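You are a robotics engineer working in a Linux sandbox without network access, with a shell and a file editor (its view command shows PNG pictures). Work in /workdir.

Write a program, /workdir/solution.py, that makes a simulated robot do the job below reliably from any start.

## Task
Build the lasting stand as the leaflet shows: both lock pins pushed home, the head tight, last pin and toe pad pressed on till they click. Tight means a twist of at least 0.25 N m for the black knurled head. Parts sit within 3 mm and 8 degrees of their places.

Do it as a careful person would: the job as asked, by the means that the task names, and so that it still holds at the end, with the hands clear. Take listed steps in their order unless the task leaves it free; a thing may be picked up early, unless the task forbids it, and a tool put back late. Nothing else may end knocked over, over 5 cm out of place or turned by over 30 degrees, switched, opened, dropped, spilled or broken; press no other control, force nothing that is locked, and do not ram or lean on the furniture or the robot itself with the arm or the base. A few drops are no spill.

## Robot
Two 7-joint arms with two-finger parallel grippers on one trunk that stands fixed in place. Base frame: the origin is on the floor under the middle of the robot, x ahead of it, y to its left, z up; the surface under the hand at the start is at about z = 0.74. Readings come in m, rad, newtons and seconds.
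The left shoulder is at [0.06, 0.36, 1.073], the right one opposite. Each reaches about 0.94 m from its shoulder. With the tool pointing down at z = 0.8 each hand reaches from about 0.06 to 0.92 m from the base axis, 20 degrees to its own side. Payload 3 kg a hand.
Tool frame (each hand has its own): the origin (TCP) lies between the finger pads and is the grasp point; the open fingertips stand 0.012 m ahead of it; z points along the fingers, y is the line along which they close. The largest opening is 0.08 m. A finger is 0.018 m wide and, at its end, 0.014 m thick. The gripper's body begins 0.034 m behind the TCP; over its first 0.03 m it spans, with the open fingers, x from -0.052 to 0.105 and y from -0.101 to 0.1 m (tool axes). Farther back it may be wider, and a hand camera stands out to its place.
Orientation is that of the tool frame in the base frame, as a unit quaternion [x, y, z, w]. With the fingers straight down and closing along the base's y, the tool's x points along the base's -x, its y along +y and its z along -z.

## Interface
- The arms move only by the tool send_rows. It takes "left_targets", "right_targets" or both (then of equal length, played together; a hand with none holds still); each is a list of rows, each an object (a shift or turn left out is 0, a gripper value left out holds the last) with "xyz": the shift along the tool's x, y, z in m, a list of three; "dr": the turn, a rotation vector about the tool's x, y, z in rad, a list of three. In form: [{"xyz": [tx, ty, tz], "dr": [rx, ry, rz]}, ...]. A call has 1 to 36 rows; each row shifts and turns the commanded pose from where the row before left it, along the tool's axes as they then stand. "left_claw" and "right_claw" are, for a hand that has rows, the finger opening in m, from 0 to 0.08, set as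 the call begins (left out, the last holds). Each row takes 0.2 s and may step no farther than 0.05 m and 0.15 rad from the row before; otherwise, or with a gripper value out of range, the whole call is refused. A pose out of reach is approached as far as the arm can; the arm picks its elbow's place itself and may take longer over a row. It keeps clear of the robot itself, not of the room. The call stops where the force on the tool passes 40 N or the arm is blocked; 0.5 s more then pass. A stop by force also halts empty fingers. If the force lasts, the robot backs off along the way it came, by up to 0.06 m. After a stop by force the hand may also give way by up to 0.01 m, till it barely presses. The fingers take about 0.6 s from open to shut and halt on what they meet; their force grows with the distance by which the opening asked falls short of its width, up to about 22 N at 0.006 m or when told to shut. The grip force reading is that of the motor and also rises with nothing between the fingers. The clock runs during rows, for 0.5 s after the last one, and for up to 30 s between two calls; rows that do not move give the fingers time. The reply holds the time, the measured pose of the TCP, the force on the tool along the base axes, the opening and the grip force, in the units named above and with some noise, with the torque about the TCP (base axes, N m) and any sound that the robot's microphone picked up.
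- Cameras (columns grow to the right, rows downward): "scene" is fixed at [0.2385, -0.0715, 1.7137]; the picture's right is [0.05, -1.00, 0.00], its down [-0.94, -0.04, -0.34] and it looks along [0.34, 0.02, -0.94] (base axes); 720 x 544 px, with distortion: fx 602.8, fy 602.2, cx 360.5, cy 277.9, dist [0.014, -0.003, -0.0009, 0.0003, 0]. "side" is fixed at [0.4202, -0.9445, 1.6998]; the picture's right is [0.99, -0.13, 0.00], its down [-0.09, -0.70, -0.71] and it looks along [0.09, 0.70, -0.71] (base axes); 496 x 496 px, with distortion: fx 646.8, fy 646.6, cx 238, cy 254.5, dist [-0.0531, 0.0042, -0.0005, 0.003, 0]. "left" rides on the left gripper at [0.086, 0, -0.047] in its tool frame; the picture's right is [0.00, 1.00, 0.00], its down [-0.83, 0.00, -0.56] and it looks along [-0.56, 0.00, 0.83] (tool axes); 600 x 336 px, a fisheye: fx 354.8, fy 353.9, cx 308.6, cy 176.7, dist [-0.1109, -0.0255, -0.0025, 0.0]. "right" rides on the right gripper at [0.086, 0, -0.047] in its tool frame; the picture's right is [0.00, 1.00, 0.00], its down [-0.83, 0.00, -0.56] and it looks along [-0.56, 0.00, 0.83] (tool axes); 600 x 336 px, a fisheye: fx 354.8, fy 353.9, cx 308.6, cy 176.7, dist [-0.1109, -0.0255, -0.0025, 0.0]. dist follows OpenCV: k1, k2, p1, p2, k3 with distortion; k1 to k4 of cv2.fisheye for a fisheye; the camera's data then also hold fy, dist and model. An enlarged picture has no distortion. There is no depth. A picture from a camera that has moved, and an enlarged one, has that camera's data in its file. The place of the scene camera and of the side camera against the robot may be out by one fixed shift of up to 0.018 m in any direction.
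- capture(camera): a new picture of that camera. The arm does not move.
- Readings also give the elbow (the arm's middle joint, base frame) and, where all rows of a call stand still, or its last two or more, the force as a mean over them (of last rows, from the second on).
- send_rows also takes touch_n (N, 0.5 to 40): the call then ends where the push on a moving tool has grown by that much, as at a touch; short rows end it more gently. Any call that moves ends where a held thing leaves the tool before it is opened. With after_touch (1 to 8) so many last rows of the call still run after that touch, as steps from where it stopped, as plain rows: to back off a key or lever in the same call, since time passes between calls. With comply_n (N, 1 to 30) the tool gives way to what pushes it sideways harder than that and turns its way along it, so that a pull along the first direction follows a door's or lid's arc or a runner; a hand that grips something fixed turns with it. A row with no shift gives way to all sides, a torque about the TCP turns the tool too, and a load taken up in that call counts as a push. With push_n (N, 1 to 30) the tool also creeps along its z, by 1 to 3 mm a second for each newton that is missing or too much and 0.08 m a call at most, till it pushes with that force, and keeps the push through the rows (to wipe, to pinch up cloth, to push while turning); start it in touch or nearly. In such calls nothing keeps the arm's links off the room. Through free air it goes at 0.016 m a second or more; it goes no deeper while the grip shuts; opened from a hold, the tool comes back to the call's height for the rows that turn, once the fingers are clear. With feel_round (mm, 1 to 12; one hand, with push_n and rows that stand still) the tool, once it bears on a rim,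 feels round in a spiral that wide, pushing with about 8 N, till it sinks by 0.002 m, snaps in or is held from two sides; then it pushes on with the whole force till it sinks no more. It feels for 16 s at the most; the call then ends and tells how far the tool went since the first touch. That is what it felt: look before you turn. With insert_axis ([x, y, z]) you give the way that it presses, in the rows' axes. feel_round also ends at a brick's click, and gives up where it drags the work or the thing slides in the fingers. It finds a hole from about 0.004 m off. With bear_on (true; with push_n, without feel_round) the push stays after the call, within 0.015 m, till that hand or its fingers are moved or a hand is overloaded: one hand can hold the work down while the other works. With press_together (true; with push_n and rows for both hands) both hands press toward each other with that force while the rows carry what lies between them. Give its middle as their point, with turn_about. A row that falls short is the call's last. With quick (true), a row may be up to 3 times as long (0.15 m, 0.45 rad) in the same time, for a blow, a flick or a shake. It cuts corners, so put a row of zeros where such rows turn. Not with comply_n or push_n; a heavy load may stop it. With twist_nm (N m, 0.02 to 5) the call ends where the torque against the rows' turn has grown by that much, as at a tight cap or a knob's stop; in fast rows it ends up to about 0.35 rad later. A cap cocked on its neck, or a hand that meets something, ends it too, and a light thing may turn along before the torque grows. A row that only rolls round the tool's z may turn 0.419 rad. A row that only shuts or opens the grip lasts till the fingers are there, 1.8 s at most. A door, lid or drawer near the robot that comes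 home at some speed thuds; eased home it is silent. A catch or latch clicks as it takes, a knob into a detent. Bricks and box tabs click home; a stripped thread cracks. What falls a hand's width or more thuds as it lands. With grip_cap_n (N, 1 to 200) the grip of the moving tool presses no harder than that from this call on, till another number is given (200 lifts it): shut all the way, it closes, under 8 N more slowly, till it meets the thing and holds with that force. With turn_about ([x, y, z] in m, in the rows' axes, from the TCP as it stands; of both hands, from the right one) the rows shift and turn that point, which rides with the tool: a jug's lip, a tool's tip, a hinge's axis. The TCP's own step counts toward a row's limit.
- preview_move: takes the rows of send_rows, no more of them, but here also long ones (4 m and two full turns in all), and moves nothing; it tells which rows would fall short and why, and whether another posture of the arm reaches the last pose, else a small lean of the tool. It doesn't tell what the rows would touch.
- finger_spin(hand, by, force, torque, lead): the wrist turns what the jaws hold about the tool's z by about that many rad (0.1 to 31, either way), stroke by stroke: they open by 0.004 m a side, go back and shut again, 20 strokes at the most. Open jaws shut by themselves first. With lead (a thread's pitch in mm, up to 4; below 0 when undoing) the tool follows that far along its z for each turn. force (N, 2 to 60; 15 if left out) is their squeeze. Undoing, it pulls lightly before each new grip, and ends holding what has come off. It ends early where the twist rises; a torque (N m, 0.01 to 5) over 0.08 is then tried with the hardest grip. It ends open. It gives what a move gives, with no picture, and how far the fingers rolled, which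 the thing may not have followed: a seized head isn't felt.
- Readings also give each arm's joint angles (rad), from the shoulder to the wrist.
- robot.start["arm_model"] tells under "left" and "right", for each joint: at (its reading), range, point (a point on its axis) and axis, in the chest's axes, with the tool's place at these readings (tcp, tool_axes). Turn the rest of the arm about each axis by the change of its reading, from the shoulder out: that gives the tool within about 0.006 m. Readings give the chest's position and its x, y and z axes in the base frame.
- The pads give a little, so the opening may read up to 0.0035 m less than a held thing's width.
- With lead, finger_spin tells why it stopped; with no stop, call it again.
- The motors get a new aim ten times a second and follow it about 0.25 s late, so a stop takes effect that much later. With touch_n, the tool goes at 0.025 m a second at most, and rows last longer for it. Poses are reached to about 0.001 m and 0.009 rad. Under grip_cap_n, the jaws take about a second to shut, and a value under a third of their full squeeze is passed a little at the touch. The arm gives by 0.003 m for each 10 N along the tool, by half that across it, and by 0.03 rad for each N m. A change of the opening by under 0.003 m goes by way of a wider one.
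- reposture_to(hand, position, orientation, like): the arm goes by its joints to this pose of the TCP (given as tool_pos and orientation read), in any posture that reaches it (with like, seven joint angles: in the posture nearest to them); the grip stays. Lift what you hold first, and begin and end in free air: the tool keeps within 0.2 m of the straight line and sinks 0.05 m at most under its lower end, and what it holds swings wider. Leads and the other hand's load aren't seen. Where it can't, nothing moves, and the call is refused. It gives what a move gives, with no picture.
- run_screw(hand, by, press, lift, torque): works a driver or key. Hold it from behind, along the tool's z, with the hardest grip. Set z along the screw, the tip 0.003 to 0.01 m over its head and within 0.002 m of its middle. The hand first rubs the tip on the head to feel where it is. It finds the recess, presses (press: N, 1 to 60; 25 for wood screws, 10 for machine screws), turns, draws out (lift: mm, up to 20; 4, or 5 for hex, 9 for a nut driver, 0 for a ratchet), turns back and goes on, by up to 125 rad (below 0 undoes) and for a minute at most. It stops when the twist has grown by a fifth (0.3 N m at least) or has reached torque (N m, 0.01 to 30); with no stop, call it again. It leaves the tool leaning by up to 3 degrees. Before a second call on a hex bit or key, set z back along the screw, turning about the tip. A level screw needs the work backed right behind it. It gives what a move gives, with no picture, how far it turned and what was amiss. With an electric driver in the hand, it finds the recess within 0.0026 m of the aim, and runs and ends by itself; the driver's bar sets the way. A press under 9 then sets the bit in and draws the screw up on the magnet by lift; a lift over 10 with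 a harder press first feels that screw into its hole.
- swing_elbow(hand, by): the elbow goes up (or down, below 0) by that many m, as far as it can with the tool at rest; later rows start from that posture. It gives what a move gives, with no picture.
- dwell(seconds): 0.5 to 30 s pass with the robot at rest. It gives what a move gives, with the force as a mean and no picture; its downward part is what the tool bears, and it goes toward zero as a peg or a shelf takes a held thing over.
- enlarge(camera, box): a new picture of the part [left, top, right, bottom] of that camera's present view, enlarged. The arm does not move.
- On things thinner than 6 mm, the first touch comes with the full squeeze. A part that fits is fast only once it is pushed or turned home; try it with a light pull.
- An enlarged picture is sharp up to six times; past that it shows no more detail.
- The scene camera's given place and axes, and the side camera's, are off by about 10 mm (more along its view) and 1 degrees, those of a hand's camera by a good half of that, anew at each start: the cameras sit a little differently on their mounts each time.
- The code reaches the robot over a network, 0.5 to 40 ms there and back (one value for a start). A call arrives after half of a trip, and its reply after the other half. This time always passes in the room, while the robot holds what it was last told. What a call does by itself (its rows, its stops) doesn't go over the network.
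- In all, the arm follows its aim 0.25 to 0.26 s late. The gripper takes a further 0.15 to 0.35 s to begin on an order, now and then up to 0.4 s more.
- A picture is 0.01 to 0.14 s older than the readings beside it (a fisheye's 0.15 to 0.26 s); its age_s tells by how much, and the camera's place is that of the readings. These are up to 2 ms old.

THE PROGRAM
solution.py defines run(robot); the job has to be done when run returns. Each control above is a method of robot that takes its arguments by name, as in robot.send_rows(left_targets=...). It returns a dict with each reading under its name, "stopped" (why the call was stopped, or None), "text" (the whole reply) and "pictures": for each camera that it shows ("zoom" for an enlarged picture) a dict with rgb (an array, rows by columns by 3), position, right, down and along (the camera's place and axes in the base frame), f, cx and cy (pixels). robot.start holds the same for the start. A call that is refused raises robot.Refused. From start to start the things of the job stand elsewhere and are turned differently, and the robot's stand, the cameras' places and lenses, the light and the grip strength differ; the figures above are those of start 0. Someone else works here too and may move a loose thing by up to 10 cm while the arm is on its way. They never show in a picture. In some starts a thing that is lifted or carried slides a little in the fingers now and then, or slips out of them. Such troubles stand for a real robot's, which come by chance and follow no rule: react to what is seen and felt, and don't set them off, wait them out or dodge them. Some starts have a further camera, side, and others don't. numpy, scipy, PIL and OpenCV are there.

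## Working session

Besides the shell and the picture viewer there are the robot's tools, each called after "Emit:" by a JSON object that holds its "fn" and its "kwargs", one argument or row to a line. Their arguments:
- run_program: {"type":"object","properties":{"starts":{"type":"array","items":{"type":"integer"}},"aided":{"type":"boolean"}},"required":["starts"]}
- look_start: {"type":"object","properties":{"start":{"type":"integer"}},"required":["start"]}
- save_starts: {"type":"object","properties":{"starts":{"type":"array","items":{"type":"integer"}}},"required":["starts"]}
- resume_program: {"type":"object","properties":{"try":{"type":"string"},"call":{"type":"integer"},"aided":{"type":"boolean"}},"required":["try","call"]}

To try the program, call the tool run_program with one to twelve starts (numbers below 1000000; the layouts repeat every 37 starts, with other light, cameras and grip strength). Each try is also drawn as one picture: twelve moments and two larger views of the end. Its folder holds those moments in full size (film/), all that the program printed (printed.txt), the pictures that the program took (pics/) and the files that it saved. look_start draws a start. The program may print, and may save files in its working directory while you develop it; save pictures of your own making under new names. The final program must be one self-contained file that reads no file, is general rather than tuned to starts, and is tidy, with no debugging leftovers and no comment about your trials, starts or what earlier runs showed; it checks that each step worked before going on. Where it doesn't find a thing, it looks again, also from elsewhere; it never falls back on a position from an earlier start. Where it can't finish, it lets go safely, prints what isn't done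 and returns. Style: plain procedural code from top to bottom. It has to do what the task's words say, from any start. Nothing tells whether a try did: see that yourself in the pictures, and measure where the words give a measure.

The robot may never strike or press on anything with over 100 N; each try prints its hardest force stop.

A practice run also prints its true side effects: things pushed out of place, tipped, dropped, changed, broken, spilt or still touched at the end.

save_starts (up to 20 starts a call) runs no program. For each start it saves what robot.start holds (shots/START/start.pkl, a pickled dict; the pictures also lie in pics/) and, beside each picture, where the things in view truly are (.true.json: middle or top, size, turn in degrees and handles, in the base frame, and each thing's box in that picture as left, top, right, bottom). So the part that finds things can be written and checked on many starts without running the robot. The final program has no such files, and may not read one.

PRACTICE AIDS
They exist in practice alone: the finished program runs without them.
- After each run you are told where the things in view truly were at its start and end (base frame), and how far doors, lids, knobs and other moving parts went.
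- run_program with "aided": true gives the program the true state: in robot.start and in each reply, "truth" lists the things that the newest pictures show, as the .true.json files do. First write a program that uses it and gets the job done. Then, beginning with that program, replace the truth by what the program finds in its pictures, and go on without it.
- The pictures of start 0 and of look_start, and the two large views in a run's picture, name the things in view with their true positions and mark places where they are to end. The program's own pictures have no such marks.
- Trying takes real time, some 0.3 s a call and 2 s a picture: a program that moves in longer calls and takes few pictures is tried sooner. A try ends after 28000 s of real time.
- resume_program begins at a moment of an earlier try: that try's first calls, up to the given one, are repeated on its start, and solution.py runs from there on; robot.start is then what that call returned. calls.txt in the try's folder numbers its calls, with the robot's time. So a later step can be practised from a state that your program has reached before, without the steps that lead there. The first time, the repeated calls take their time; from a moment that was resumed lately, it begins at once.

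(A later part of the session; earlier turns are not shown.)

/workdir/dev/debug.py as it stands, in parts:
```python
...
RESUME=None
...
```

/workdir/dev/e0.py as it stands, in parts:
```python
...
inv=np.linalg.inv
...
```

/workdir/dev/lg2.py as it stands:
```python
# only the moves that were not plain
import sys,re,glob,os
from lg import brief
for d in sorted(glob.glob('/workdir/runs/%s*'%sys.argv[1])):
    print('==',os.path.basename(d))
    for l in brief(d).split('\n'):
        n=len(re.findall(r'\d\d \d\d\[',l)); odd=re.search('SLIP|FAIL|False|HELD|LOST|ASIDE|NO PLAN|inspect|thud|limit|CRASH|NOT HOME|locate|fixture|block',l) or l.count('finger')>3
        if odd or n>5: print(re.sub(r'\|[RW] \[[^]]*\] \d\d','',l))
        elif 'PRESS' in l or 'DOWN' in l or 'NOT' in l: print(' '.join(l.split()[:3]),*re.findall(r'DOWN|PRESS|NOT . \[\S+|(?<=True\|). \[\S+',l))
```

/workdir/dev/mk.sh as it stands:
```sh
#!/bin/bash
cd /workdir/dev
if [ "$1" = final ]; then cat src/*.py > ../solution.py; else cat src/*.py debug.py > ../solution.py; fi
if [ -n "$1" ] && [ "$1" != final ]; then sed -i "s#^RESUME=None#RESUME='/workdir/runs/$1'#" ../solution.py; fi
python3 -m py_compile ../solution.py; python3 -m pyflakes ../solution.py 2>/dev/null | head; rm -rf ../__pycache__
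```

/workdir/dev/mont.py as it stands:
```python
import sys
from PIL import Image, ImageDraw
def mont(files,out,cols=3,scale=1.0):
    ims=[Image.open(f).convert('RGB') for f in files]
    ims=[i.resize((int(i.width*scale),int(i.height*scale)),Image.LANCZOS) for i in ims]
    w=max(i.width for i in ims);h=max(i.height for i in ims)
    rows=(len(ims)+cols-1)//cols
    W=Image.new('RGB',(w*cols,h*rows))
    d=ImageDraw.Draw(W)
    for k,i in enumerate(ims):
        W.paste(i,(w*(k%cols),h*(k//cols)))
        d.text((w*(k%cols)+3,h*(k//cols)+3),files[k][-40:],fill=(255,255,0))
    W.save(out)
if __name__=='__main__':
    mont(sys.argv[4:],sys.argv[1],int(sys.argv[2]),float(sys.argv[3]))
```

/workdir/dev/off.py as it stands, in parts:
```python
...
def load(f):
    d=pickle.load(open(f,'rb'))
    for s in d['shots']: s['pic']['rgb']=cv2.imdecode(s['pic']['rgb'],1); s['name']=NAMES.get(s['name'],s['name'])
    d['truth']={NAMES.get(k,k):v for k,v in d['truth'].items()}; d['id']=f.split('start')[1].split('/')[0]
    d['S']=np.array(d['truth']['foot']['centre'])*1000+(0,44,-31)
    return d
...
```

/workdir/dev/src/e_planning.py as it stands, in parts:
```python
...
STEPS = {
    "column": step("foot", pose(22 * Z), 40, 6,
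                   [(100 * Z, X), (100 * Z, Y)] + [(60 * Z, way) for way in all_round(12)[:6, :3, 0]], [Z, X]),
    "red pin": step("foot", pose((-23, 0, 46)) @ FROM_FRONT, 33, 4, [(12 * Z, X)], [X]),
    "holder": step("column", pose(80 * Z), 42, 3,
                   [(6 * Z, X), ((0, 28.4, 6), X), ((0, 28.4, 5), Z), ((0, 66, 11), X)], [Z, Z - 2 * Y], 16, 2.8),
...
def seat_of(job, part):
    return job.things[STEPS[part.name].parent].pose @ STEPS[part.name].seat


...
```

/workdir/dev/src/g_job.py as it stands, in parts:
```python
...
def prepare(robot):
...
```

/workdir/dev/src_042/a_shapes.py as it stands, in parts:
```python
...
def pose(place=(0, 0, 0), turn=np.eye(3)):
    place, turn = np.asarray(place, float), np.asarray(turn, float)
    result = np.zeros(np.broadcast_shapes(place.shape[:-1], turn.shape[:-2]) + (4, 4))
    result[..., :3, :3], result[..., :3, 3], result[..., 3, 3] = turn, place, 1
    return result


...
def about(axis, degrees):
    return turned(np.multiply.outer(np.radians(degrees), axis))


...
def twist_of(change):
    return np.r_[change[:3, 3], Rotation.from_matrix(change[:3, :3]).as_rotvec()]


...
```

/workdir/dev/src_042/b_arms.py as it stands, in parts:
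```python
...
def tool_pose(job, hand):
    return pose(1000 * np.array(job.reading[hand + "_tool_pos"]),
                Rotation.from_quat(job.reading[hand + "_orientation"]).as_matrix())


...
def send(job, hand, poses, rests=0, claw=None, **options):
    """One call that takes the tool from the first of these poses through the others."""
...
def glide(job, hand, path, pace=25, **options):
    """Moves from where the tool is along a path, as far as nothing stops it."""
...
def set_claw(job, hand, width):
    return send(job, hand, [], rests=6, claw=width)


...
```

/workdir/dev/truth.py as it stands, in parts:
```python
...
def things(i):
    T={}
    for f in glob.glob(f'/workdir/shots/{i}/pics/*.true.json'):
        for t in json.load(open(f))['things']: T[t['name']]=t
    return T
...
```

```bash
cd /workdir/dev; python3 lg2.py 042 | cut -c1-900
```

```text
== 042_start156
148 red pin right [0 -10.4 18] w22 -30>-30:travel False right [-0 -0.7 0.2] joints [-0.5 0.5 0.9 2.5 -1.9 0.6 2.1] dev [-1.9 0 1.6 -0.2 -2.2 0.9 1.5]|pick False 82 op 38.60 gf 10|
718 white pin NOT W [2.1 NOT W [2.1
774 white pin PRESS W [1
== 042_start157
224 holder left DOWN
827 white pin left [-6.9 0 17.8] w22 40>40:75 93[35.7 0.3 2.8]|80 93[25.3 2.5 1.9]|80 93[26 0.4 0.1]|l 2.00 |77 92[19.5 0.5 0.3]|l 2.10 |l 2.10 |77 92[15.9 0.8 0.4]|l 2.20 |74 86[0.8 2.1 0.4]|
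== 042_start158
221 holder left [0 29.4 18] w24 -5>-5:l SLIP|travel False left [-43.8 84.1 -58.3] joints [-0 0.5 0.3 1.9 -0.1 0.7 -1.4] dev [-0.3 -0.1 0.2 0.3 -0.1 -0.2 -0]|inspect holder 43 [-44 120 127]|
270 holder left NOT R [3.6 NOT R [8.9
342 red pin PRESS R [0.8
420 arm left NOT R [2.6 NOT R [2.6
491 red pin PRESS R [0.9
521 head right DOWN
570 head left [0 0 19] w37 0>1:pick False 84 op 52.90 gf 00|
921 white pin NOT W [4.9 NOT W [4.9
968 white pin PRESS W [0.9
== 042_start159
inspect last pin 21 [65 -345 38]|inspect last pin 00 [72 -345 33]|inspect last pin 30 [-105 -306 13]|inspect last pin 37 [-99 -234 13]|inspect last pin 27 [123 -324 19]|inspect last pin 23 [156 -312 13]|inspect last pin 11 [270 -273 -2]|inspect last pin 57 [65 -346 39]|inspect last pin 58 [72 -345 33]|inspect last pin 09 [-12 -402 19]|inspect last pin 02 [285 -276 -5]|inspect last pin 15 [-195 -48 -5]|inspect last pin 13 [-219 15 24]|inspect last pin 13 [-198 -9 -2]|locate last pin [65 -346 39] z[-0 0 1] 00|
240 pad right DOWN [-4.1 0 20.3] w56 -20>-20:pick False 27 op 72.10 gf 00|
282 pad right DOWN
282 post left DOWN [-9.9 0 52.8] w14 -45>45:CLEARING pad post|82 off|l 3 |inspect post 57 [-131 -135 6]|inspect post 54 [-132 -135 7]|inspect post 53 [-147 -165 22]|inspect post 55 [-126 -165 -2]|inspect post 25 [-201 -0 -5]|inspect post 42 [-204 -117 41]|inspect post 30 [-102 -81 10]|
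358 pad right DOWN [-3.1 0 20.6] w56 -15>-15:r 6 |pick False 85 op 71.90 gf 00|
407 pad right DOWN [3.9 -0 15.8] w56 10>10:84 off|r 3 |inspect post 55 [-131 -136 8]|inspect post 55 [-129 -135 7]|inspect post 58 [-147 -165 19]|inspect post 25 [-123 -204 -8]|inspect post 33 [-201 6 -8]|inspect post 13 [-123 -42 4]|inspect post 37 [-189 81 -5]|locate post [-131 -136 8] z[-1 0 0] 00|
647 head right DOWN
== 042_start160
49 ring left DOWN
== 042_start161
159 red pin right [-0 10.4 18] w22 -30>-30:travel False right [1.2 -0.4 0.9] joints [0.4 0.4 -0 2.3 -1.7 0.2 2.1] dev [-0.8 -0.2 0.6 -0.2 -1.9 0.4 1.5]|pick False 83 op 37.90 gf 00|
239 holder right DOWN
470 head right [0 -0 19] w37 -0>-1:pick False 08 op 52.80 gf 10|inspect head 15 [-39 -353 18]|
488 head left [-0 0 19] w37 -1>1:85 71[10.5 3.4 0.8]|85 71[9.1 0.8 0.4]|l 4.00 |85 68[5.5 0.1 0.6]|l the force on the tool passed its limit at 40 N (the readings are from after the stop); the commanded pose is now the mea|87 77[-0.2 0.3 0.1]|finger l None op 57.5 18.85|finger l None op 57.4 15.71|finger l TIGHT op 57.5 6.72|HOME head [0.7 0.3 0.2] 86|NOT R [2.9 1.2 2.7] 84|NOT R [2.9 1.2 2.7] 83|
739 red pin PRESS R [0.7
867 white pin NOT W [2.5 NOT W [2.6
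923 white pin PRESS W [0.9
== 042_start162
158 red pin right [-10.4 0 18] w22 -30>-30:travel False right [1 1 1.3] joints [1.2 0.5 -0.6 2.4 -1.4 0.1 2.1] dev [-0.4 -0.1 0.2 -0.2 -1.6 0.2 1.3]|pick False 82 op 37.60 gf 10|
177 red pin right [-10.4 0 18] w22 -30>-30:83 81[47 1.3 0.1]|83 81[35.8 0.5 0.3]|r 4.00 |79 82[0.7 0.8 0.4]|inspect pad 53 [241 -649 8]|inspect pad 40 [-231 264 30]|inspect pad 33 [-231 306 24]|inspect pad 45 [228 -663 30]|
369 arm left [-0 -37.5 17.4] w22 5>5:79 75[49.7 1.7 0.6]|78 79[23.6 0.7 0.2]|l 2.00 |78 77[0.9 0.4 0.4]|inspect arm 09 [0 -73 146]|inspect arm 09 [66 -27 27]|inspect arm 14 [96 -24 24]|inspect arm 05 [51 -99 36]|inspect arm 07 [105 60 33]|inspect arm 12 [39 -168 15]|inspect arm 06 [150 99 6]|locate arm none|inspect arm 20 [0 -73 146]|inspect arm 11 [66 -27 27]|inspect arm 09 [144 -129 9]|inspect arm 19 [48 -96 21]|inspect arm 09 [63 -60 36]|inspect arm 06 [57 -177 27]|inspect arm 11 [162 318 12]|locate arm none|inspect arm 20 [0 -73 146]|inspect arm 13 [66 -27 27]|inspect arm 11 [69 -87 18]|inspect arm 08 [39 -42 30]|inspect arm 04 [138 -126 24]|inspect arm 36 [141 210 21]|inspect arm 11 [63 -120 36]|locate arm none|inspect arm 12 [0 -73 146]|inspect arm 05 [87 -39 33]|inspect arm 15 [138 -126 24]|inspect arm 19 [57 -27 6]|inspect arm 12 [51 -96 36]|inspect arm 09 [117 -33 15]|inspect ar
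== 042_start163
49 head left DOWN
242 holder right DOWN
405 arm left [-0 -34.8 18.4] w22 -15>-15:l SLIP thud|travel False left [-76.5 83.4 -43.1] joints [0.2 0 0.1 2.5 0.5 0.5 -1.7] dev [-0.1 -0.1 -0 0.3 0.1 -0.1 -0.2]|inspect arm 32 [-77 10 152]|
== 042_start164
inspect column 13 [-207 -93 17]|inspect column 19 [292 -660 79]|inspect column 11 [-44 -603 26]|inspect column 17 [-201 -57 8]|inspect column 15 [-204 -24 32]|inspect column 15 [-201 -156 32]|locate column none|inspect column 10 [292 -660 79]|inspect column 08 [-44 -603 26]|inspect column 03 [-134 -639 14]|inspect column 14 [-207 24 29]|inspect column 17 [-207 -30 17]|inspect column 15 [-222 -366 29]|locate column none|
248 holder right NOT R [2 NOT R [1.9
317 red pin PRESS R [0.8
461 head left [-0 0 19] w37 0>1:84 55[20.3 4.2 0.6]|84 65[10.4 0.4 0.4]|l 4.00 |84 66[6.2 1.1 0.5]|l sank|84 69[0.3 1.9 0.9]|finger l None op 56.6 18.15|finger l None op 55.7 16.23|finger l None op 56.2 10.98|finger l TIGHT op 56.9 3.04|HOME head [-0 0.2 0.9] 86|NOT R [2.9 0.5 2.4] 82|NOT R [2.8 0.3 2.1] 81|
755 red pin PRESS R [0.8
== 042_start165
49 head right DOWN
193 red pin right [0 -7.9 22.3] w22 -30>-30:travel False right [-0.6 -0.7 -0.2] joints [0.9 0.5 -0.4 2.3 -1.5 0.1 2] dev [-0.5 -0.1 0.3 -0.2 -1.6 0.3 1.3]|pick False 81 op 38.60 gf 10|
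== 042_start166
202 holder right DOWN [0 66 14] w56 18>0:r SLIP|
453 head right DOWN
788 post right NOT R [1.8 NOT R [1.8
839 red pin PRESS R [1.2
869 white pin NOT W [4.6 NOT W [4.6
941 white pin PRESS W [1
972 pad right [0 3.3 16.1] w30 -10>-15:pick False 10 op 45.90 gf 00|inspect pad 44 [157 -262 -12]|
== 042_start177
208 pad right DOWN
208 post right DOWN
276 pad right DOWN
332 holder left [0 29.4 18] w24 -5>-5:travel False left [0.3 0.9 -1.1] joints [-0.1 0.5 0.2 2.1 -0.4 0.6 2] dev [-0.3 0 0.3 -0 -0.3 0 0.2]|pick False 81 op 39.90 gf 10|
352 holder left [-0 29.4 18] w24 -5>-5:l SLIP|travel False left [-17.3 24 9.3] joints [0 0.9 0.6 1.2 -0.4 1.2 -0.6] dev [-0.4 -0 0.5 0.2 -0.4 -0 0.6]|inspect holder 54 [-20 60 195]|
390 holder right DOWN
541 arm left DOWN
979 white pin NOT W [7.3 NOT W [7.3
1035 white pin PRESS W [0.9
```

```bash
cd /workdir/runs/042_start162; awk '($1+0>=365 && $1+0<=450)' log.txt | cut -c1-200; ls v_04[0-4]*; ls film; python3 ../../dev/mont.py /tmp/m.jpg 1 0.9 $(ls v_04*_arm.jpg | tail -1) $(ls v_04*insp*arm.jpg | head -1); grep -n "force on the tool" -B3 -A2 ../042_start161/log.txt | cut -c1-600
```

```text
  366      repost l  None F [-0.1  0.3 -0.2] op 56.3 
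  369 locate ring [  0   0 119] z[0.  0.1 1. ] 0.83
  369 HOME ring [1.7 0.3 4.2] 0.90 False real 918
  369 HOME red pin [1.2 1.2 2.7] 0.83 False real 922
  369 locate arm [ 124 -195   21] z[ 0. -0.  1.] 0.85
  369 PLAN arm left seat [ -0.  -37.5  17.4] w22 5>5 [16. 16.]
  397   pick True 0.85 op 22.00 gf 32.80
  403   held sh 0.79 0.75 slid [-1.7 -0.  -0.2] [-0.2  0.2 -0.3] off [49.7  1.7  0.6] F [ 0.3 -0.3 -2.8]
  407   held sh 0.78 0.79 slid [ 0.1  0.  -0.2] [-0.1 -0.  -0. ] off [23.6  0.7  0.2] F [ 0.7  0.1 -3.5]
  415      send_r l 2.00 stopped in row 7 (left hand) F [ 0.  -0.6 -3.7] op 22.0 
  415   held sh 0.78 0.77 slid [ 0.2  0.1 -0.3] [-0.   0.3 -0. ] off [0.9 0.4 0.4] F [ 0.  -0.6 -3.7]
  426      repost l  None F [-0.7  0.5  0.2] op 37.9 
  429    inspect arm 0.09 [  0. -73. 146.]
  429    inspect arm 0.09 [ 66. -27.  27.]
  429    inspect arm 0.14 [ 96. -24.  24.]
  429    inspect arm 0.05 [ 51. -99.  36.]
  429    inspect arm 0.07 [105.  60.  33.]
  429    inspect arm 0.12 [  39. -168.   15.]
  429    inspect arm 0.06 [150.  99.   6.]
  429 locate arm none 
  446    inspect arm 0.20 [  0. -73. 146.]
  446    inspect arm 0.11 [ 66. -27.  27.]
  446    inspect arm 0.09 [ 144. -129.    9.]
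  446    inspect arm 0.19 [ 48. -96.  21.]
  446    inspect arm 0.09 [ 63. -60.  36.]
  446    inspect arm 0.06 [  57. -177.   27.]
  446    inspect arm 0.11 [162. 318.  12.]
  446 locate arm none 
v_0403_arm.jpg
v_0407_arm.jpg
v_0415_arm.jpg
v_0429_foundarm.jpg
v_0429_insp10arm.jpg
v_0429_insp11arm.jpg
v_0429_insp5arm.jpg
v_0429_insp6arm.jpg
v_0429_insp7arm.jpg
v_0429_insp8arm.jpg
v_0429_insp9arm.jpg
v_0446_foundarm.jpg
v_0446_insp12arm.jpg
v_0446_insp13arm.jpg
v_0446_insp14arm.jpg
v_0446_insp15arm.jpg
v_0446_insp16arm.jpg
v_0446_insp17arm.jpg
v_0446_insp18arm.jpg
00_0s.png
01_32s.png
02_52s.png
03_108s.png
04_136s.png
05_174s.png
06_207s.png
07_292s.png
08_364s.png
09_453s.png
10_531s.png
11_644s.png
98-  519   held sh 0.85 0.71 slid [ 0.2 -0.2  0. ] [ 0.   0.  -0.2] off [9.1 0.8 0.4] F [ 0.1 -0.3 -2.7]
99-  522      send_r l 4.00 stopped in row 4 (left hand) F [-0.4 -0.3 -1.7] op 35.9 
100-  522   held sh 0.85 0.68 slid [ 0.2  0.1 -0.1] [ 0.   0.1 -0.2] off [5.5 0.1 0.6] F [-0.4 -0.3 -1.7]
101:  526      send_r l  stopped in row 6 (left hand): the force on the tool passed its limit at 40 N (the readings are from after the stop); the commanded pose is now the mea F [ 0.  -0.7 -2.4] op 35.8 
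102-  526   held sh 0.87 0.77 slid [ 0.4 -0.3  0.1] [ 0.1 -0.3 -0.1] off [-0.2  0.3  0.1] F [ 0.  -0.7 -2.4]
103-  599      finger l  None F [ 0.  -0.7  1. ] op 57.5 18.85
```

View /workdir/runs/042_start162/film.png

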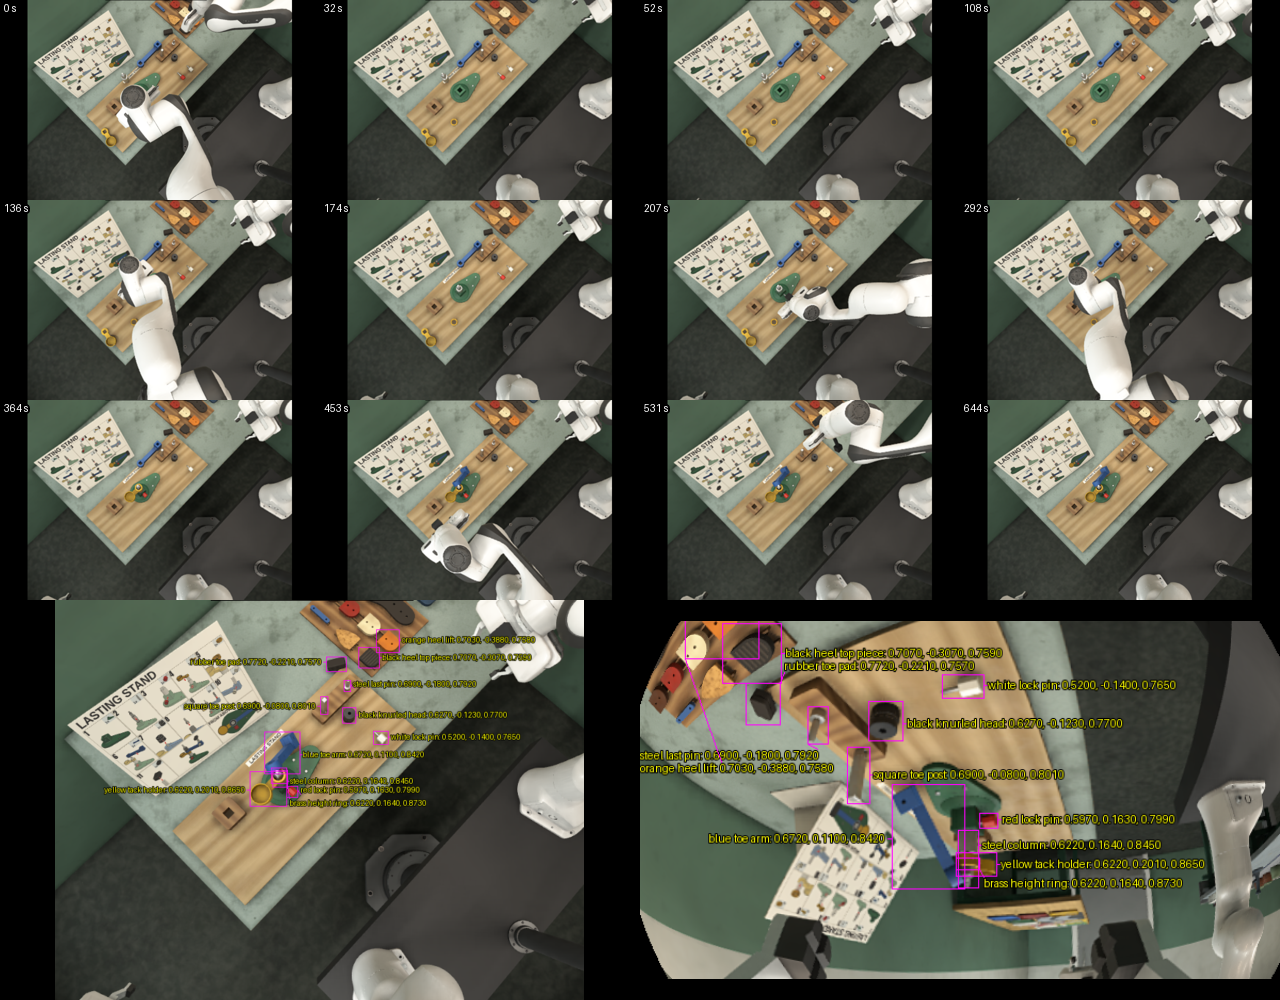

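```bash
cd /workdir; grep -nE " (41[0-9]|42[0-9])\.[0-9] s" runs/042_start162/calls.txt | grep -v enlarge; cat > solution.py <<'EOF'
def run(robot):
    print(robot.start['text'][:1500])
EOF
```

```text
321:321 413.0 s send_rows
322:322 415.0 s send_rows
325:325 417.4 s send_rows
326:326 419.5 s send_rows
327:327 423.7 s send_rows
328:328 426.0 s reposture_to
329:329 427.2 s send_rows
330:330 429.5 s send_rows
```

Emit:
{"fn": "resume_program", "kwargs": {
  "try": "039_start140",
  "call": 339
}}

```text
start 140: the program ran to its end; ended at 503 s after 0 calls; force stops 0; side effects: none; picture: runs/043_start140/film.png
truly, at the start (base frame, m): steel column middle [0.666, 0.15, 0.823], turned -102.0 degrees; red lock pin middle [0.675, -0.22, 0.765], turned -90.0 degrees; yellow tack holder middle [0.621, 0.248, 0.765], turned 87.0 degrees; brass height ring middle [0.851, 0.317, 0.76], turned -19.0 degrees; blue toe arm middle [0.653, -0.033, 0.775], turned -90.0 degrees; square toe post middle [0.84, -0.23, 0.801], turned -90.0 degrees; white lock pin middle [0.67, -0.29, 0.765], turned -90.0 degrees; black knurled head middle [0.568, -0.087, 0.756], turned -1.0 degrees; steel last pin middle [0.84, -0.33, 0.792], turned -90.0 degrees; rubber toe pad middle [0.889, -0.185, 0.763], turned 77.0 degrees; stand kit board middle [0.755, -0.03, 0.759], turned -90.0 degrees; black heel top piece middle [0.858, -0.457, 0.759], turned 0.0 degrees; green cast foot middle [0.775, -0.029, 0.785], turned -90.0 degrees; orange heel lift middle [0.853, -0.538, 0.758], turned 0.0 degrees
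truly, at the end (base frame, m): steel column middle [0.779, 0.021, 0.845], turned 89.0 degrees; red lock pin middle [0.74, 0.022, 0.797], turned -78.0 degrees; yellow tack holder middle [0.78, 0.057, 0.867], turned -91.0 degrees; brass height ring middle [0.779, 0.021, 0.872], turned -74.0 degrees; blue toe arm middle [0.778, -0.054, 0.895], turned -91.0 degrees; square toe post middle [0.685, -0.199, 0.761], turned -150.0 degrees; white lock pin middle [0.67, -0.29, 0.765], turned -90.0 degrees; black knurled head middle [0.568, -0.087, 0.756], turned -1.0 degrees; rubber toe pad middle [0.685, 0.141, 0.763], turned 90.0 degrees; green cast foot middle [0.778, -0.023, 0.785], turned -91.0 degrees; stand kit board middle [0.755, -0.03, 0.759], turned -90.0 degrees; stand leaflet middle [1.038, 0.14, 0.873], turned -91.0 degrees; black heel top piece middle [0.858, -0.457, 0.759], turned 0.0 degrees
time_s: 503.5
left_tool_pos: [0.4405, 0.5157, 1.0529]
left_orientation: [0.453, 0.848, -0.129, 0.244]
left_wrist_force: [0.7, 0.4, 0.0]
left_mean force: [0.14, -0.01, 0.17]
left_ft_torque: [-0.01, -0.01, -0.01]
left_opening: 0.08
left_grip_force: 0.0
left_joint angles: [-0.368, -0.396, -0.211, 2.574, 0.571, 1.018, -1.866]
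left_elbow: [0.0087, 0.3595, 1.3959]
right_tool_pos: [0.7756, -0.0394, 0.8956]
right_orientation: [0.684, 0.684, 0.177, -0.18]
right_wrist_force: [0.3, -0.4, 0.4]
right_mean force: [-0.09, 0.02, -0.32]
right_ft_torque: [-0.03, 0.01, 0.02]
right_opening: 0.0379
right_grip_force: 0.0
right_joint angles: [0.26, 0.885, 0.115, 1.251, 0.508, 0.906, 1.599]
right_elbow: [0.3469, -0.2778, 1.2099]
right joints allow a turn about the tool's z of: [0.524, -5.76]
chest position: [0.0002, -0.0001, 1.073]
chest axes: [[1.0, 0.0, 0.0], [0.0, 1.0, 0.0], [0.0, 0.0, 1.0]]
```

```bash
cd /workdir/dev; export OMP_NUM_THREADS=1 OPENBLAS_NUM_THREADS=1; python3 - <<'EOF'
from off import *
np.set_printoptions(precision=1,suppress=True,linewidth=200)
for name,nxt in (('arm','head'),('holder','ring'),('ring','arm')):
  print(name)
  for d in sorted(glob.glob('/workdir/runs/042_*')):
    for f in sorted(glob.glob(d+'/st_*')):
        T=pickle.load(open(f,'rb'))['things']
        if T[name][1] and not T[nxt][1]:
            col=T['foot'][0]@STEPS['column'].seat
            tw=lambda A:twist_of(A)*[1,1,1,57.3,57.3,57.3]
            print(d[-3:],'col',tw(inv(col@pose(102*Z))@T['column'][0]@pose(102*Z)),'part/foot',tw(inv(col@STEPS[name].seat)@T[name][0]) if name!='ring' else '','part/col',tw(inv(T['column'][0]@STEPS[name].seat)@T[name][0]) if name!='ring' else ''); break
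EOF
for r in 033 034 036 042; do for d in ../runs/${r}_*; do awk -v d=$(basename $d) '/HOME red pin/{p=$0; if(f){print d,q,"->",$0; f=0}} / HOME arm/{if(!s){f=1;q=p;s=1}}' $d/log.txt | sed 's/False real [0-9]*//g; s/HOME red pin//g'; done; done | cut -c1-100
```

```text
arm
156 col [-0.  -0.8 -0.   0.6 -0.  -0. ] part/foot [-0.7 -1.5  1.2  4.5 -0.7 -0. ] part/col [-0.6 -0.7  1.2  4.  -0.7 -0. ]
157 col [ 0.3 -0.7 -0.   0.5  0.2  0. ] part/foot [ 0.3 -2.1  1.8  4.6  0.3  0. ] part/col [-0.  -1.4  1.8  4.1  0.1  0. ]
158 col [ 0.2 -0.5 -0.   0.7  0.2 -0.2] part/foot [-0.  -1.2  2.4  4.7 -0.3 -0.1] part/col [-0.3 -0.7  2.4  4.1 -0.5  0.1]
159 col [-0.4 -0.8 -0.   0.5 -0.3 -0. ] part/foot [-0.3 -1.6  1.9  4.9 -0.6 -0.3] part/col [ 0.1 -0.8  1.9  4.3 -0.3 -0.3]
160 col [ 0.1 -0.6 -0.   0.4  0.1 -0. ] part/foot [-0.6 -1.7  2.1  4.7  0.1 -0. ] part/col [-0.7 -1.   2.1  4.3  0.  -0. ]
161 col [-0.  -0.9 -0.   0.6 -0.   0. ] part/foot [-0.6 -1.7  1.8  4.5 -0.3 -0.4] part/col [-0.5 -0.8  1.8  3.9 -0.2 -0.4]
163 col [ 0.1 -0.5 -0.   0.4  0.1 -0. ] part/foot [-0.  -1.8  2.6  4.8 -0.6 -0.1] part/col [-0.1 -1.3  2.6  4.4 -0.7 -0.1]
164 col [-0.2 -1.  -0.   0.7 -0.1  0. ] part/foot [-1.4 -2.1  2.1  4.5 -0.5 -0. ] part/col [-1.2 -1.   2.1  3.8 -0.3 -0. ]
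165 col [ 0.2 -1.3 -0.   0.9  0.1 -0. ] part/foot [ 0.6 -2.   1.7  4.7 -0.7  0. ] part/col [ 0.4 -0.7  1.7  3.9 -0.8  0. ]
166 col [-0.2 -0.6 -0.   0.4 -0.1  0. ] part/foot [-0.6 -2.   2.4  4.5 -0.4 -0.1] part/col [-0.4 -1.4  2.4  4.1 -0.3 -0.1]
177 col [-0.4 -1.1 -0.   0.8 -0.3 -0. ] part/foot [-0.7 -1.8  2.8  4.7 -0.2 -0.1] part/col [-0.3 -0.6  2.8  3.9  0.  -0.1]
holder
156 col [ 0.1 -0.4 -0.   0.2  0.   0.1] part/foot [-0.1 -0.8  1.  -5.1 -0.7 -0.2] part/col [-0.2 -0.5  1.  -5.4 -0.7 -0.3]
157 col [ 0.4  0.1  0.  -0.   0.3 -0. ] part/foot [ 0.6 -0.5  1.6 -5.   0.7  0.3] part/col [ 0.3 -0.5  1.6 -5.   0.4  0.3]
158 col [-0.6  0.3 -0.  -0.  -0.3 -0.1] part/foot [-1.   0.4  2.1 -3.9  3.1  0.3] part/col [-0.4  0.1  2.1 -3.9  3.4  0.4]
159 col [-0.4  0.7 -0.  -0.5 -0.3 -0. ] part/foot [-0.5 -0.7  1.8 -5.1  1.   2. ] part/col [-0.2 -1.3  1.8 -4.6  1.3  2. ]
160 col [-0.1  0.   0.  -0.  -0.1  0. ] part/foot [-0.5 -0.4  1.7 -5.  -0.3  0. ] part/col [-0.4 -0.5  1.7 -5.  -0.2 -0. ]
161 col [-0.4 -0.2  0.   0.1 -0.3  0.1] part/foot [-0.7 -0.5  2.2 -4.4 -0.1 -0.9] part/col [-0.4 -0.4  2.2 -4.6  0.2 -1. ]
162 col [-0.2 -0.1 -0.   0.  -0.1 -0.1] part/foot [-0.1 -0.4  1.4 -4.6  0.   0.1] part/col [ 0.1 -0.3  1.4 -4.6  0.1  0.2]
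163 col [-0.1  0.2  0.  -0.2 -0.1 -0. ] part/foot [-0.1 -0.6  2.5 -4.8  0.1 -0.3] part/col [-0.1 -0.8  2.5 -4.7  0.2 -0.3]
164 col [-0.5  0.1 -0.   0.2 -0.4  0.1] part/foot [-1.1 -0.5  2.4 -5.  -0.4  0.4] part/col [-0.7 -0.7  2.4 -5.2 -0.1  0.3]
165 col [ 0.5 -0.1 -0.   0.1  0.4  0. ] part/foot [ 0.9 -0.1  1.6 -4.1  0.  -0.2] part/col [ 0.5  0.   1.6 -4.1 -0.4 -0.3]
166 col [ 0.1 -0.2  0.   0.2  0.   0.1] part/foot [ 0.2 -0.4  1.5 -4.6  0.3  0.8] part/col [ 0.2 -0.2  1.5 -4.8  0.3  0.7]
177 col [-0.4 -0.4 -0.   0.3 -0.3  0. ] part/foot [-0.2 -1.1  2.2 -5.1 -0.2 -0.4] part/col [ 0.1 -0.7  2.2 -5.4  0.  -0.4]
ring
156 col [-0.4  0.6  0.   0.  -0.1  0.1] part/foot  part/col 
157 col [ 0.3  0.3 -0.   0.1  0.1 -0.2] part/foot  part/col 
158 col [-0.3  0.2 -0.   0.  -0.  -0.1] part/foot  part/col 
159 col [-0.6 -0.1 -0.   0.  -0.1 -0.1] part/foot  part/col 
160 col [-0.3  0.2  0.   0.  -0.1 -0. ] part/foot  part/col 
161 col [-0.   0.3 -0.   0.1 -0.1 -0.1] part/foot  part/col 
162 col [-0.6 -0.3 -0.   0.  -0.1 -0.2] part/foot  part/col 
163 col [ 0.1  0.2 -0.  -0.1 -0.1  0. ] part/foot  part/col 
164 col [-0.4  0.2  0.   0.  -0.1  0.1] part/foot  part/col 
165 col [-0.4 -0.3 -0.   0.   0.1  0.5] part/foot  part/col 
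166 col [-0.2  0.1 -0.  -0.  -0.1  0.4] part/foot  part/col 
177 col [-0.8  1.  -0.   0.  -0.2  0.3] part/foot  part/col 
033_start112   308  [0.7 0.9 2. ] 0.82  ->   376  [0.9 1.2 2.7] 0.82 
033_start119   326  [0.8 1.3 2.8] 0.83  ->   404  [0.9 1.8 3.6] 0.81 
033_start122   370  [1.  1.  2.4] 0.83  ->   443  [1.6 1.5 2.9] 0.83 
033_start124   404  [1.1 1.2 2.7] 0.80  ->   467  [1.1 1.3 3. ] 0.81 
033_start125   360  [1.  1.4 2.9] 0.82  ->   426 NOT  [6.8 2.7 5.5] 0.47 
033_start127   296  [0.8 0.9 2.9] 0.83  ->   364  [1.  1.  3.2] 0.83 
033_start129   356  [1.1 1.3 2.5] 0.82  ->   430  [1.2 1.5 3. ] 0.82 
033_start142   388  [0.9 1.2 2.7] 0.80  ->   455  [1.1 1.7 3.5] 0.81 
034_start130   316  [1.  1.3 2.8] 0.81  ->   384  [1.1 1.7 3.5] 0.81 
034_start131   489  [0.8 1.3 3. ] 0.82  ->   553  [1.6 1.6 3.6] 0.83 
034_start132   339  [0.6 1.2 2.1] 0.81  ->   396  [1.  1.8 3.4] 0.81 
034_start134   423  [0.8 1.  2.4] 0.82  ->   502  [1.  1.6 3.4] 0.83 
034_start135   367  [0.7 1.1 2.5] 0.80  ->   480  [0.8 1.5 3.1] 0.81 
034_start139   300  [0.9 0.5 1.7] 0.82  ->   355  [1.  1.  2.6] 0.82 
034_start140   440  [1.  1.  2.5] 0.82  ->   579  [1.1 1.2 2.9] 0.82 
034_start143   307  [1.1 1.  2.5] 0.83  ->   411 NOT  [1.9 0.5 2.4] 0.47 
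034_start147   335  [0.8 0.9 2.3] 0.82  ->   404  [0.9 1.3 3. ] 0.83 
036_start128   377  [0.7 0.8 1.8] 0.81  ->   453  [1.7 1.5 3.1] 0.81 
036_start135   401  [0.7 1.3 2.5] 0.79  ->   508  [1.  1.8 3.4] 0.81 
036_start140   483  [1.  1.  2.3] 0.81  ->   562  [1.  1.4 3. ] 0.82 
036_start148   364  [1.1 1.3 2.8] 0.80  ->   426  [1.2 1.6 3.4] 0.82 
036_start150   388  [1.3 1.5 2.9] 0.81  ->   558 NOT  [4.4 1.5 3.5] 0.82 
036_start151   302  [0.8 1.4 3. ] 0.80  ->   417  [1.  1.4 3.3] 0.81 
036_start152   367  [1.  1.2 2.5] 0.83  ->   448  [1.  1.7 3.3] 0.84 
036_start153   317  [0.7 0.5 2.2] 0.81  ->   394  [0.9 1.3 3. ] 0.84 
036_start154   401  [1.2 1.2 2.7] 0.83  ->   549  [1.2 1.2 2.9] 0.83 
036_start155   369  [1.1 1.  2.3] 0.82  ->   443  [1.2 1.6 3.3] 0.83 
042_start156   346  [1.  0.8 2.7] 0.81  ->   407  [1.1 1.3 3.7] 0.82 
042_start157   399  [0.7 1.1 2.4] 0.80  ->   485  [0.8 1.6 3.1] 0.81 
042_start158   420  [0.8 1.1 2.1] 0.83  ->   491 NOT  [2.6 1.1 2.8] 0.85 
042_start159   585  [1.  0.8 1.9] 0.81  ->   647  [1.3 1.6 3.4] 0.82 
042_start160   372  [1.2 0.8 2.2] 0.82  ->   444  [1.4 1.2 2.9] 0.81 
042_start161   410  [0.7 0.9 2.2] 0.81  ->   470  [0.7 1.5 3.2] 0.80 
042_start163   405  [0.7 1.  2.1] 0.82  ->   511  [0.9 1.4 3. ] 0.82 
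042_start164   388  [0.8 1.2 2.7] 0.79  ->   461  [1.  1.1 2.8] 0.79 
042_start165   383  [0.7 1.  1.9] 0.83  ->   455  [0.9 1.5 3.1] 0.84 
042_start166   375  [1.3 1.7 3.2] 0.80  ->   453  [1.5 2.  3.9] 0.81 
042_start177   541  [0.9 0.6 1.6] 0.81  ->   647  [1.  1.2 2.5] 0.83 
```

```bash
cd /workdir/dev; cat > x_cycle.py <<'EOF'
def _go(robot):
    now=dict(robot.start); robot.start.update(pickle.load(open(os.path.dirname(RESUME)+'/start.pkl','rb'))); job=prepare(robot); job.reading.update(now); s=pickle.load(open(RESUME,'rb'))
    for n,v in s['things'].items(): t=job.things[n]; t.pose,t.seated,t.fast=v
    for k,p in s['mounts'].items(): job.mounts[k].pose=p
    a=job.things['arm']; A=seat_of(job,a)@pose(1.1*Z); h='right'; T=tool_pose(job,h); grip=inv(T)@A
    def tr():
        T=robot.capture(camera='left')['truth']; T={t['name']:t for t in T} if isinstance(T,list) else T
        return [(np.array(T[n].get('middle') or T[n].get('centre'))*1000).astype(int).tolist() if n in T else None for n in ('red lock pin','green cast foot','blue toe arm')]
    sag=A@pose((0,-1.5,1))@about(X,4.3)@inv(grip); rng=np.random.default_rng(1)
    F=lambda:(np.array(job.reading[h+'_wrist_force']),np.array(job.reading[h+'_ft_torque'])*10)
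    for k in range(N):
        f0=F()
        if GENTLY: glide(job,h,[sag],.5,rests=2)
        f=F(); b=tr() if k<3 else ''; set_claw(job,h,38); t=tr(); print(k,*t,*((*f0,*f,b[2]) if k<3 else ()))
        if t[2] is None or abs(t[2][2]-894)>3 or abs(t[1][1]+29)+abs(t[1][0]-775)>3: break
        glide(job,h,[sag],2); set_claw(job,h,0); send(job,h,[],rests=2); glide(job,h,[pose(rng.normal(size=3)*.2)@T],1,rests=2)
EOF
./mk.sh 039_start140/st_0437.pkl; (echo "N=40;GENTLY=1"; cat x_cycle.py) >> ../solution.py
```

```text
(no output)
```

Emit:
{"fn": "resume_program", "kwargs": {
  "try": "039_start140",
  "call": 336,
  "aided": true
}}

```text
start 140: the program ran to its end; ended at 973 s after 283 calls; force stops 1, the hardest at 40 N; side effects: jack arm is still touched; picture: runs/044_start140/film.png
truly, at the start (base frame, m): steel column middle [0.666, 0.15, 0.823], turned -102.0 degrees; red lock pin middle [0.675, -0.22, 0.765], turned -90.0 degrees; yellow tack holder middle [0.621, 0.248, 0.765], turned 87.0 degrees; brass height ring middle [0.851, 0.317, 0.76], turned -19.0 degrees; blue toe arm middle [0.653, -0.033, 0.775], turned -90.0 degrees; square toe post middle [0.84, -0.23, 0.801], turned -90.0 degrees; white lock pin middle [0.67, -0.29, 0.765], turned -90.0 degrees; black knurled head middle [0.568, -0.087, 0.756], turned -1.0 degrees; steel last pin middle [0.84, -0.33, 0.792], turned -90.0 degrees; rubber toe pad middle [0.889, -0.185, 0.763], turned 77.0 degrees; stand kit board middle [0.755, -0.03, 0.759], turned -90.0 degrees; black heel top piece middle [0.858, -0.457, 0.759], turned 0.0 degrees; green cast foot middle [0.775, -0.029, 0.785], turned -90.0 degrees; orange heel lift middle [0.853, -0.538, 0.758],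 turned 0.0 degrees
truly, at the end (base frame, m): steel column middle [0.775, 0.017, 0.845], turned 90.0 degrees; red lock pin middle [0.753, 0.017, 0.799], turned -90.0 degrees; yellow tack holder middle [0.775, 0.054, 0.867], turned -90.0 degrees; brass height ring middle [0.776, 0.017, 0.872], turned -79.0 degrees; blue toe arm middle [0.776, -0.056, 0.9], turned -90.0 degrees; square toe post middle [0.685, -0.199, 0.761], turned -150.0 degrees; white lock pin middle [0.67, -0.29, 0.765], turned -90.0 degrees; black knurled head middle [0.568, -0.087, 0.756], turned -1.0 degrees; rubber toe pad middle [0.685, 0.141, 0.763], turned 90.0 degrees; green cast foot middle [0.775, -0.027, 0.785], turned -90.0 degrees; stand kit board middle [0.755, -0.03, 0.759], turned -90.0 degrees; stand leaflet middle [1.038, 0.14, 0.873], turned -91.0 degrees; black heel top piece middle [0.858, -0.457, 0.759], turned 0.0 degrees
0 [756, 15, 800] [775, -29, 785] [776, -60, 895] [-0.6 -1.6 -2.3] [ 1.5 -0.3  0.2] [ 1.1 -0.9  0.2] [ 0.6 -0.2  0. ] [776, -60, 895]
1 [756, 15, 800] [775, -29, 785] [776, -61, 895] [ 0.1 -0.6 -2.4] [ 1.2 -0.2 -0.1] [ 0.8 -2.1 -1.4] [-1.7 -0.2  0.2] [776, -60, 895]
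2 [756, 15, 799] [775, -28, 785] [776, -60, 895] [-0.6 -4.   1.4] [1.7 0.  0.4] [ 0.1 -1.5  1.4] [-0.1  0.1  0.2] [776, -60, 895]
3 [756, 15, 800] [775, -28, 785] [776, -61, 895]
4 [756, 15, 799] [775, -28, 785] [775, -59, 895]
5 [756, 15, 799] [775, -28, 785] [776, -58, 896]
6 [756, 15, 799] [775, -28, 785] [775, -58, 896]
7 [752, 16, 799] [774, -28, 785] [775, -59, 895]
8 [752, 16, 799] [774, -28, 785] [775, -60, 894]
9 [752, 16, 799] [774, -28, 785] [775, -59, 895]
10 [752, 16, 799] [774, -28, 785] [775, -59, 895]
11 [752, 16, 799] [774, -28, 785] [775, -60, 895]
12 [752, 16, 799] [774, -28, 785] [775, -59, 895]
13 [752, 16, 799] [774, -28, 785] [774, -60, 894]
14 [752, 16, 799] [774, -28, 785] [775, -59, 895]
15 [752, 16, 799] [774, -28, 785] [775, -57, 896]
16 [752, 16, 799] [774, -28, 785] [775, -58, 895]
17 [752, 16, 799] [774, -28, 785] [776, -59, 895]
18 [752, 16, 799] [774, -28, 785] [776, -59, 896]
19 [752, 16, 799] [774, -28, 785] [775, -59, 895]
20 [752, 16, 799] [774, -28, 785] [775, -58, 895]
21 [753, 16, 799] [774, -27, 785] [776, -57, 896]
22 [753, 16, 799] [774, -27, 785] [775, -58, 896]
23 [753, 16, 799] [774, -27, 785] [776, -59, 896]
24 [753, 16, 799] [774, -27, 785] [775, -58, 895]
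25 [753, 17, 799] [774, -27, 785] [776, -58, 895]
26 [753, 17, 799] [774, -27, 785] [775, -59, 895]
27 [753, 17, 799] [774, -27, 785] [776, -59, 896]
28 [753, 17, 799] [774, -27, 785] [776, -59, 896]
29 [753, 17, 799] [774, -27, 785] [776, -59, 895]
30 [753, 17, 799] [774, -27, 785] [775, -59, 895]
31 [753, 17, 799] [774, -27, 785] [776, -59, 895]
32 [753, 17, 799] [774, -27, 785] [776, -59, 895]
33 [753, 17, 799] [775, -27, 785] [775, -59, 895]
34 [753, 17, 799] [775, -27, 785] [776, -59, 895]
35 [753, 17, 799] [775, -27, 785] [775, -59, 895]
36 [753, 17, 799] [775, -27, 785] [775, -58, 895]
37 [753, 17, 799] [775, -27, 785] [776, -57, 896]
38 [753, 17, 799] [775, -27, 785] [776, -57, 896]
39 [753, 17, 799] [775, -27, 785] [775, -57, 895]
```

```bash
cd /workdir/dev; ./mk.sh 039_start140/st_0437.pkl; (echo "N=40;GENTLY=0"; cat x_cycle.py) >> ../solution.py
```

```text
(no output)
```

Emit:
{"fn": "resume_program", "kwargs": {
  "try": "039_start140",
  "call": 336,
  "aided": true
}}

```text
start 140: the program ran to its end; ended at 517 s after 10 calls; force stops 0; side effects: none; picture: runs/045_start140/film.png
truly, at the start (base frame, m): steel column middle [0.666, 0.15, 0.823], turned -102.0 degrees; red lock pin middle [0.675, -0.22, 0.765], turned -90.0 degrees; yellow tack holder middle [0.621, 0.248, 0.765], turned 87.0 degrees; brass height ring middle [0.851, 0.317, 0.76], turned -19.0 degrees; blue toe arm middle [0.653, -0.033, 0.775], turned -90.0 degrees; square toe post middle [0.84, -0.23, 0.801], turned -90.0 degrees; white lock pin middle [0.67, -0.29, 0.765], turned -90.0 degrees; black knurled head middle [0.568, -0.087, 0.756], turned -1.0 degrees; steel last pin middle [0.84, -0.33, 0.792], turned -90.0 degrees; rubber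 toe pad middle [0.889, -0.185, 0.763], turned 77.0 degrees; stand kit board middle [0.755, -0.03, 0.759], turned -90.0 degrees; black heel top piece middle [0.858, -0.457, 0.759], turned 0.0 degrees; green cast foot middle [0.775, -0.029, 0.785], turned -90.0 degrees; orange heel lift middle [0.853, -0.538, 0.758], turned 0.0 degrees
truly, at the end (base frame, m): steel column middle [0.775, 0.018, 0.846], turned 86.0 degrees; red lock pin middle [0.75, 0.021, 0.799], turned -94.0 degrees; yellow tack holder middle [0.778, 0.055, 0.866], turned -94.0 degrees; brass height ring middle [0.775, 0.018, 0.874], turned -75.0 degrees; blue toe arm middle [0.77, -0.058, 0.894], turned -94.0 degrees; square toe post middle [0.685, -0.199, 0.761], turned -150.0 degrees; white lock pin middle [0.67, -0.29, 0.765], turned -90.0 degrees; black knurled head middle [0.568, -0.087, 0.756], turned -1.0 degrees; rubber toe pad middle [0.685, 0.141, 0.763], turned 90.0 degrees; green cast foot middle [0.772, -0.024, 0.785], turned -94.0 degrees; stand kit board middle [0.755, -0.03, 0.759], turned -90.0 degrees; stand leaflet middle [1.038, 0.14, 0.873], turned -91.0 degrees; black heel top piece middle [0.858, -0.457, 0.759], turned 0.0 degrees
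0 [756, 15, 800] [775, -29, 785] [776, -61, 894] [-0.6 -1.6 -2.3] [ 1.5 -0.3  0.2] [-0.6 -1.6 -2.3] [ 1.5 -0.3  0.2] [776, -57, 899]
1 [750, 21, 799] [772, -24, 785] [770, -58, 894] [ 0.4 -1.7 -3. ] [ 0.9  0.2 -0.5] [ 0.4 -1.7 -3. ] [ 0.9  0.2 -0.5] [776, -58, 898]
```

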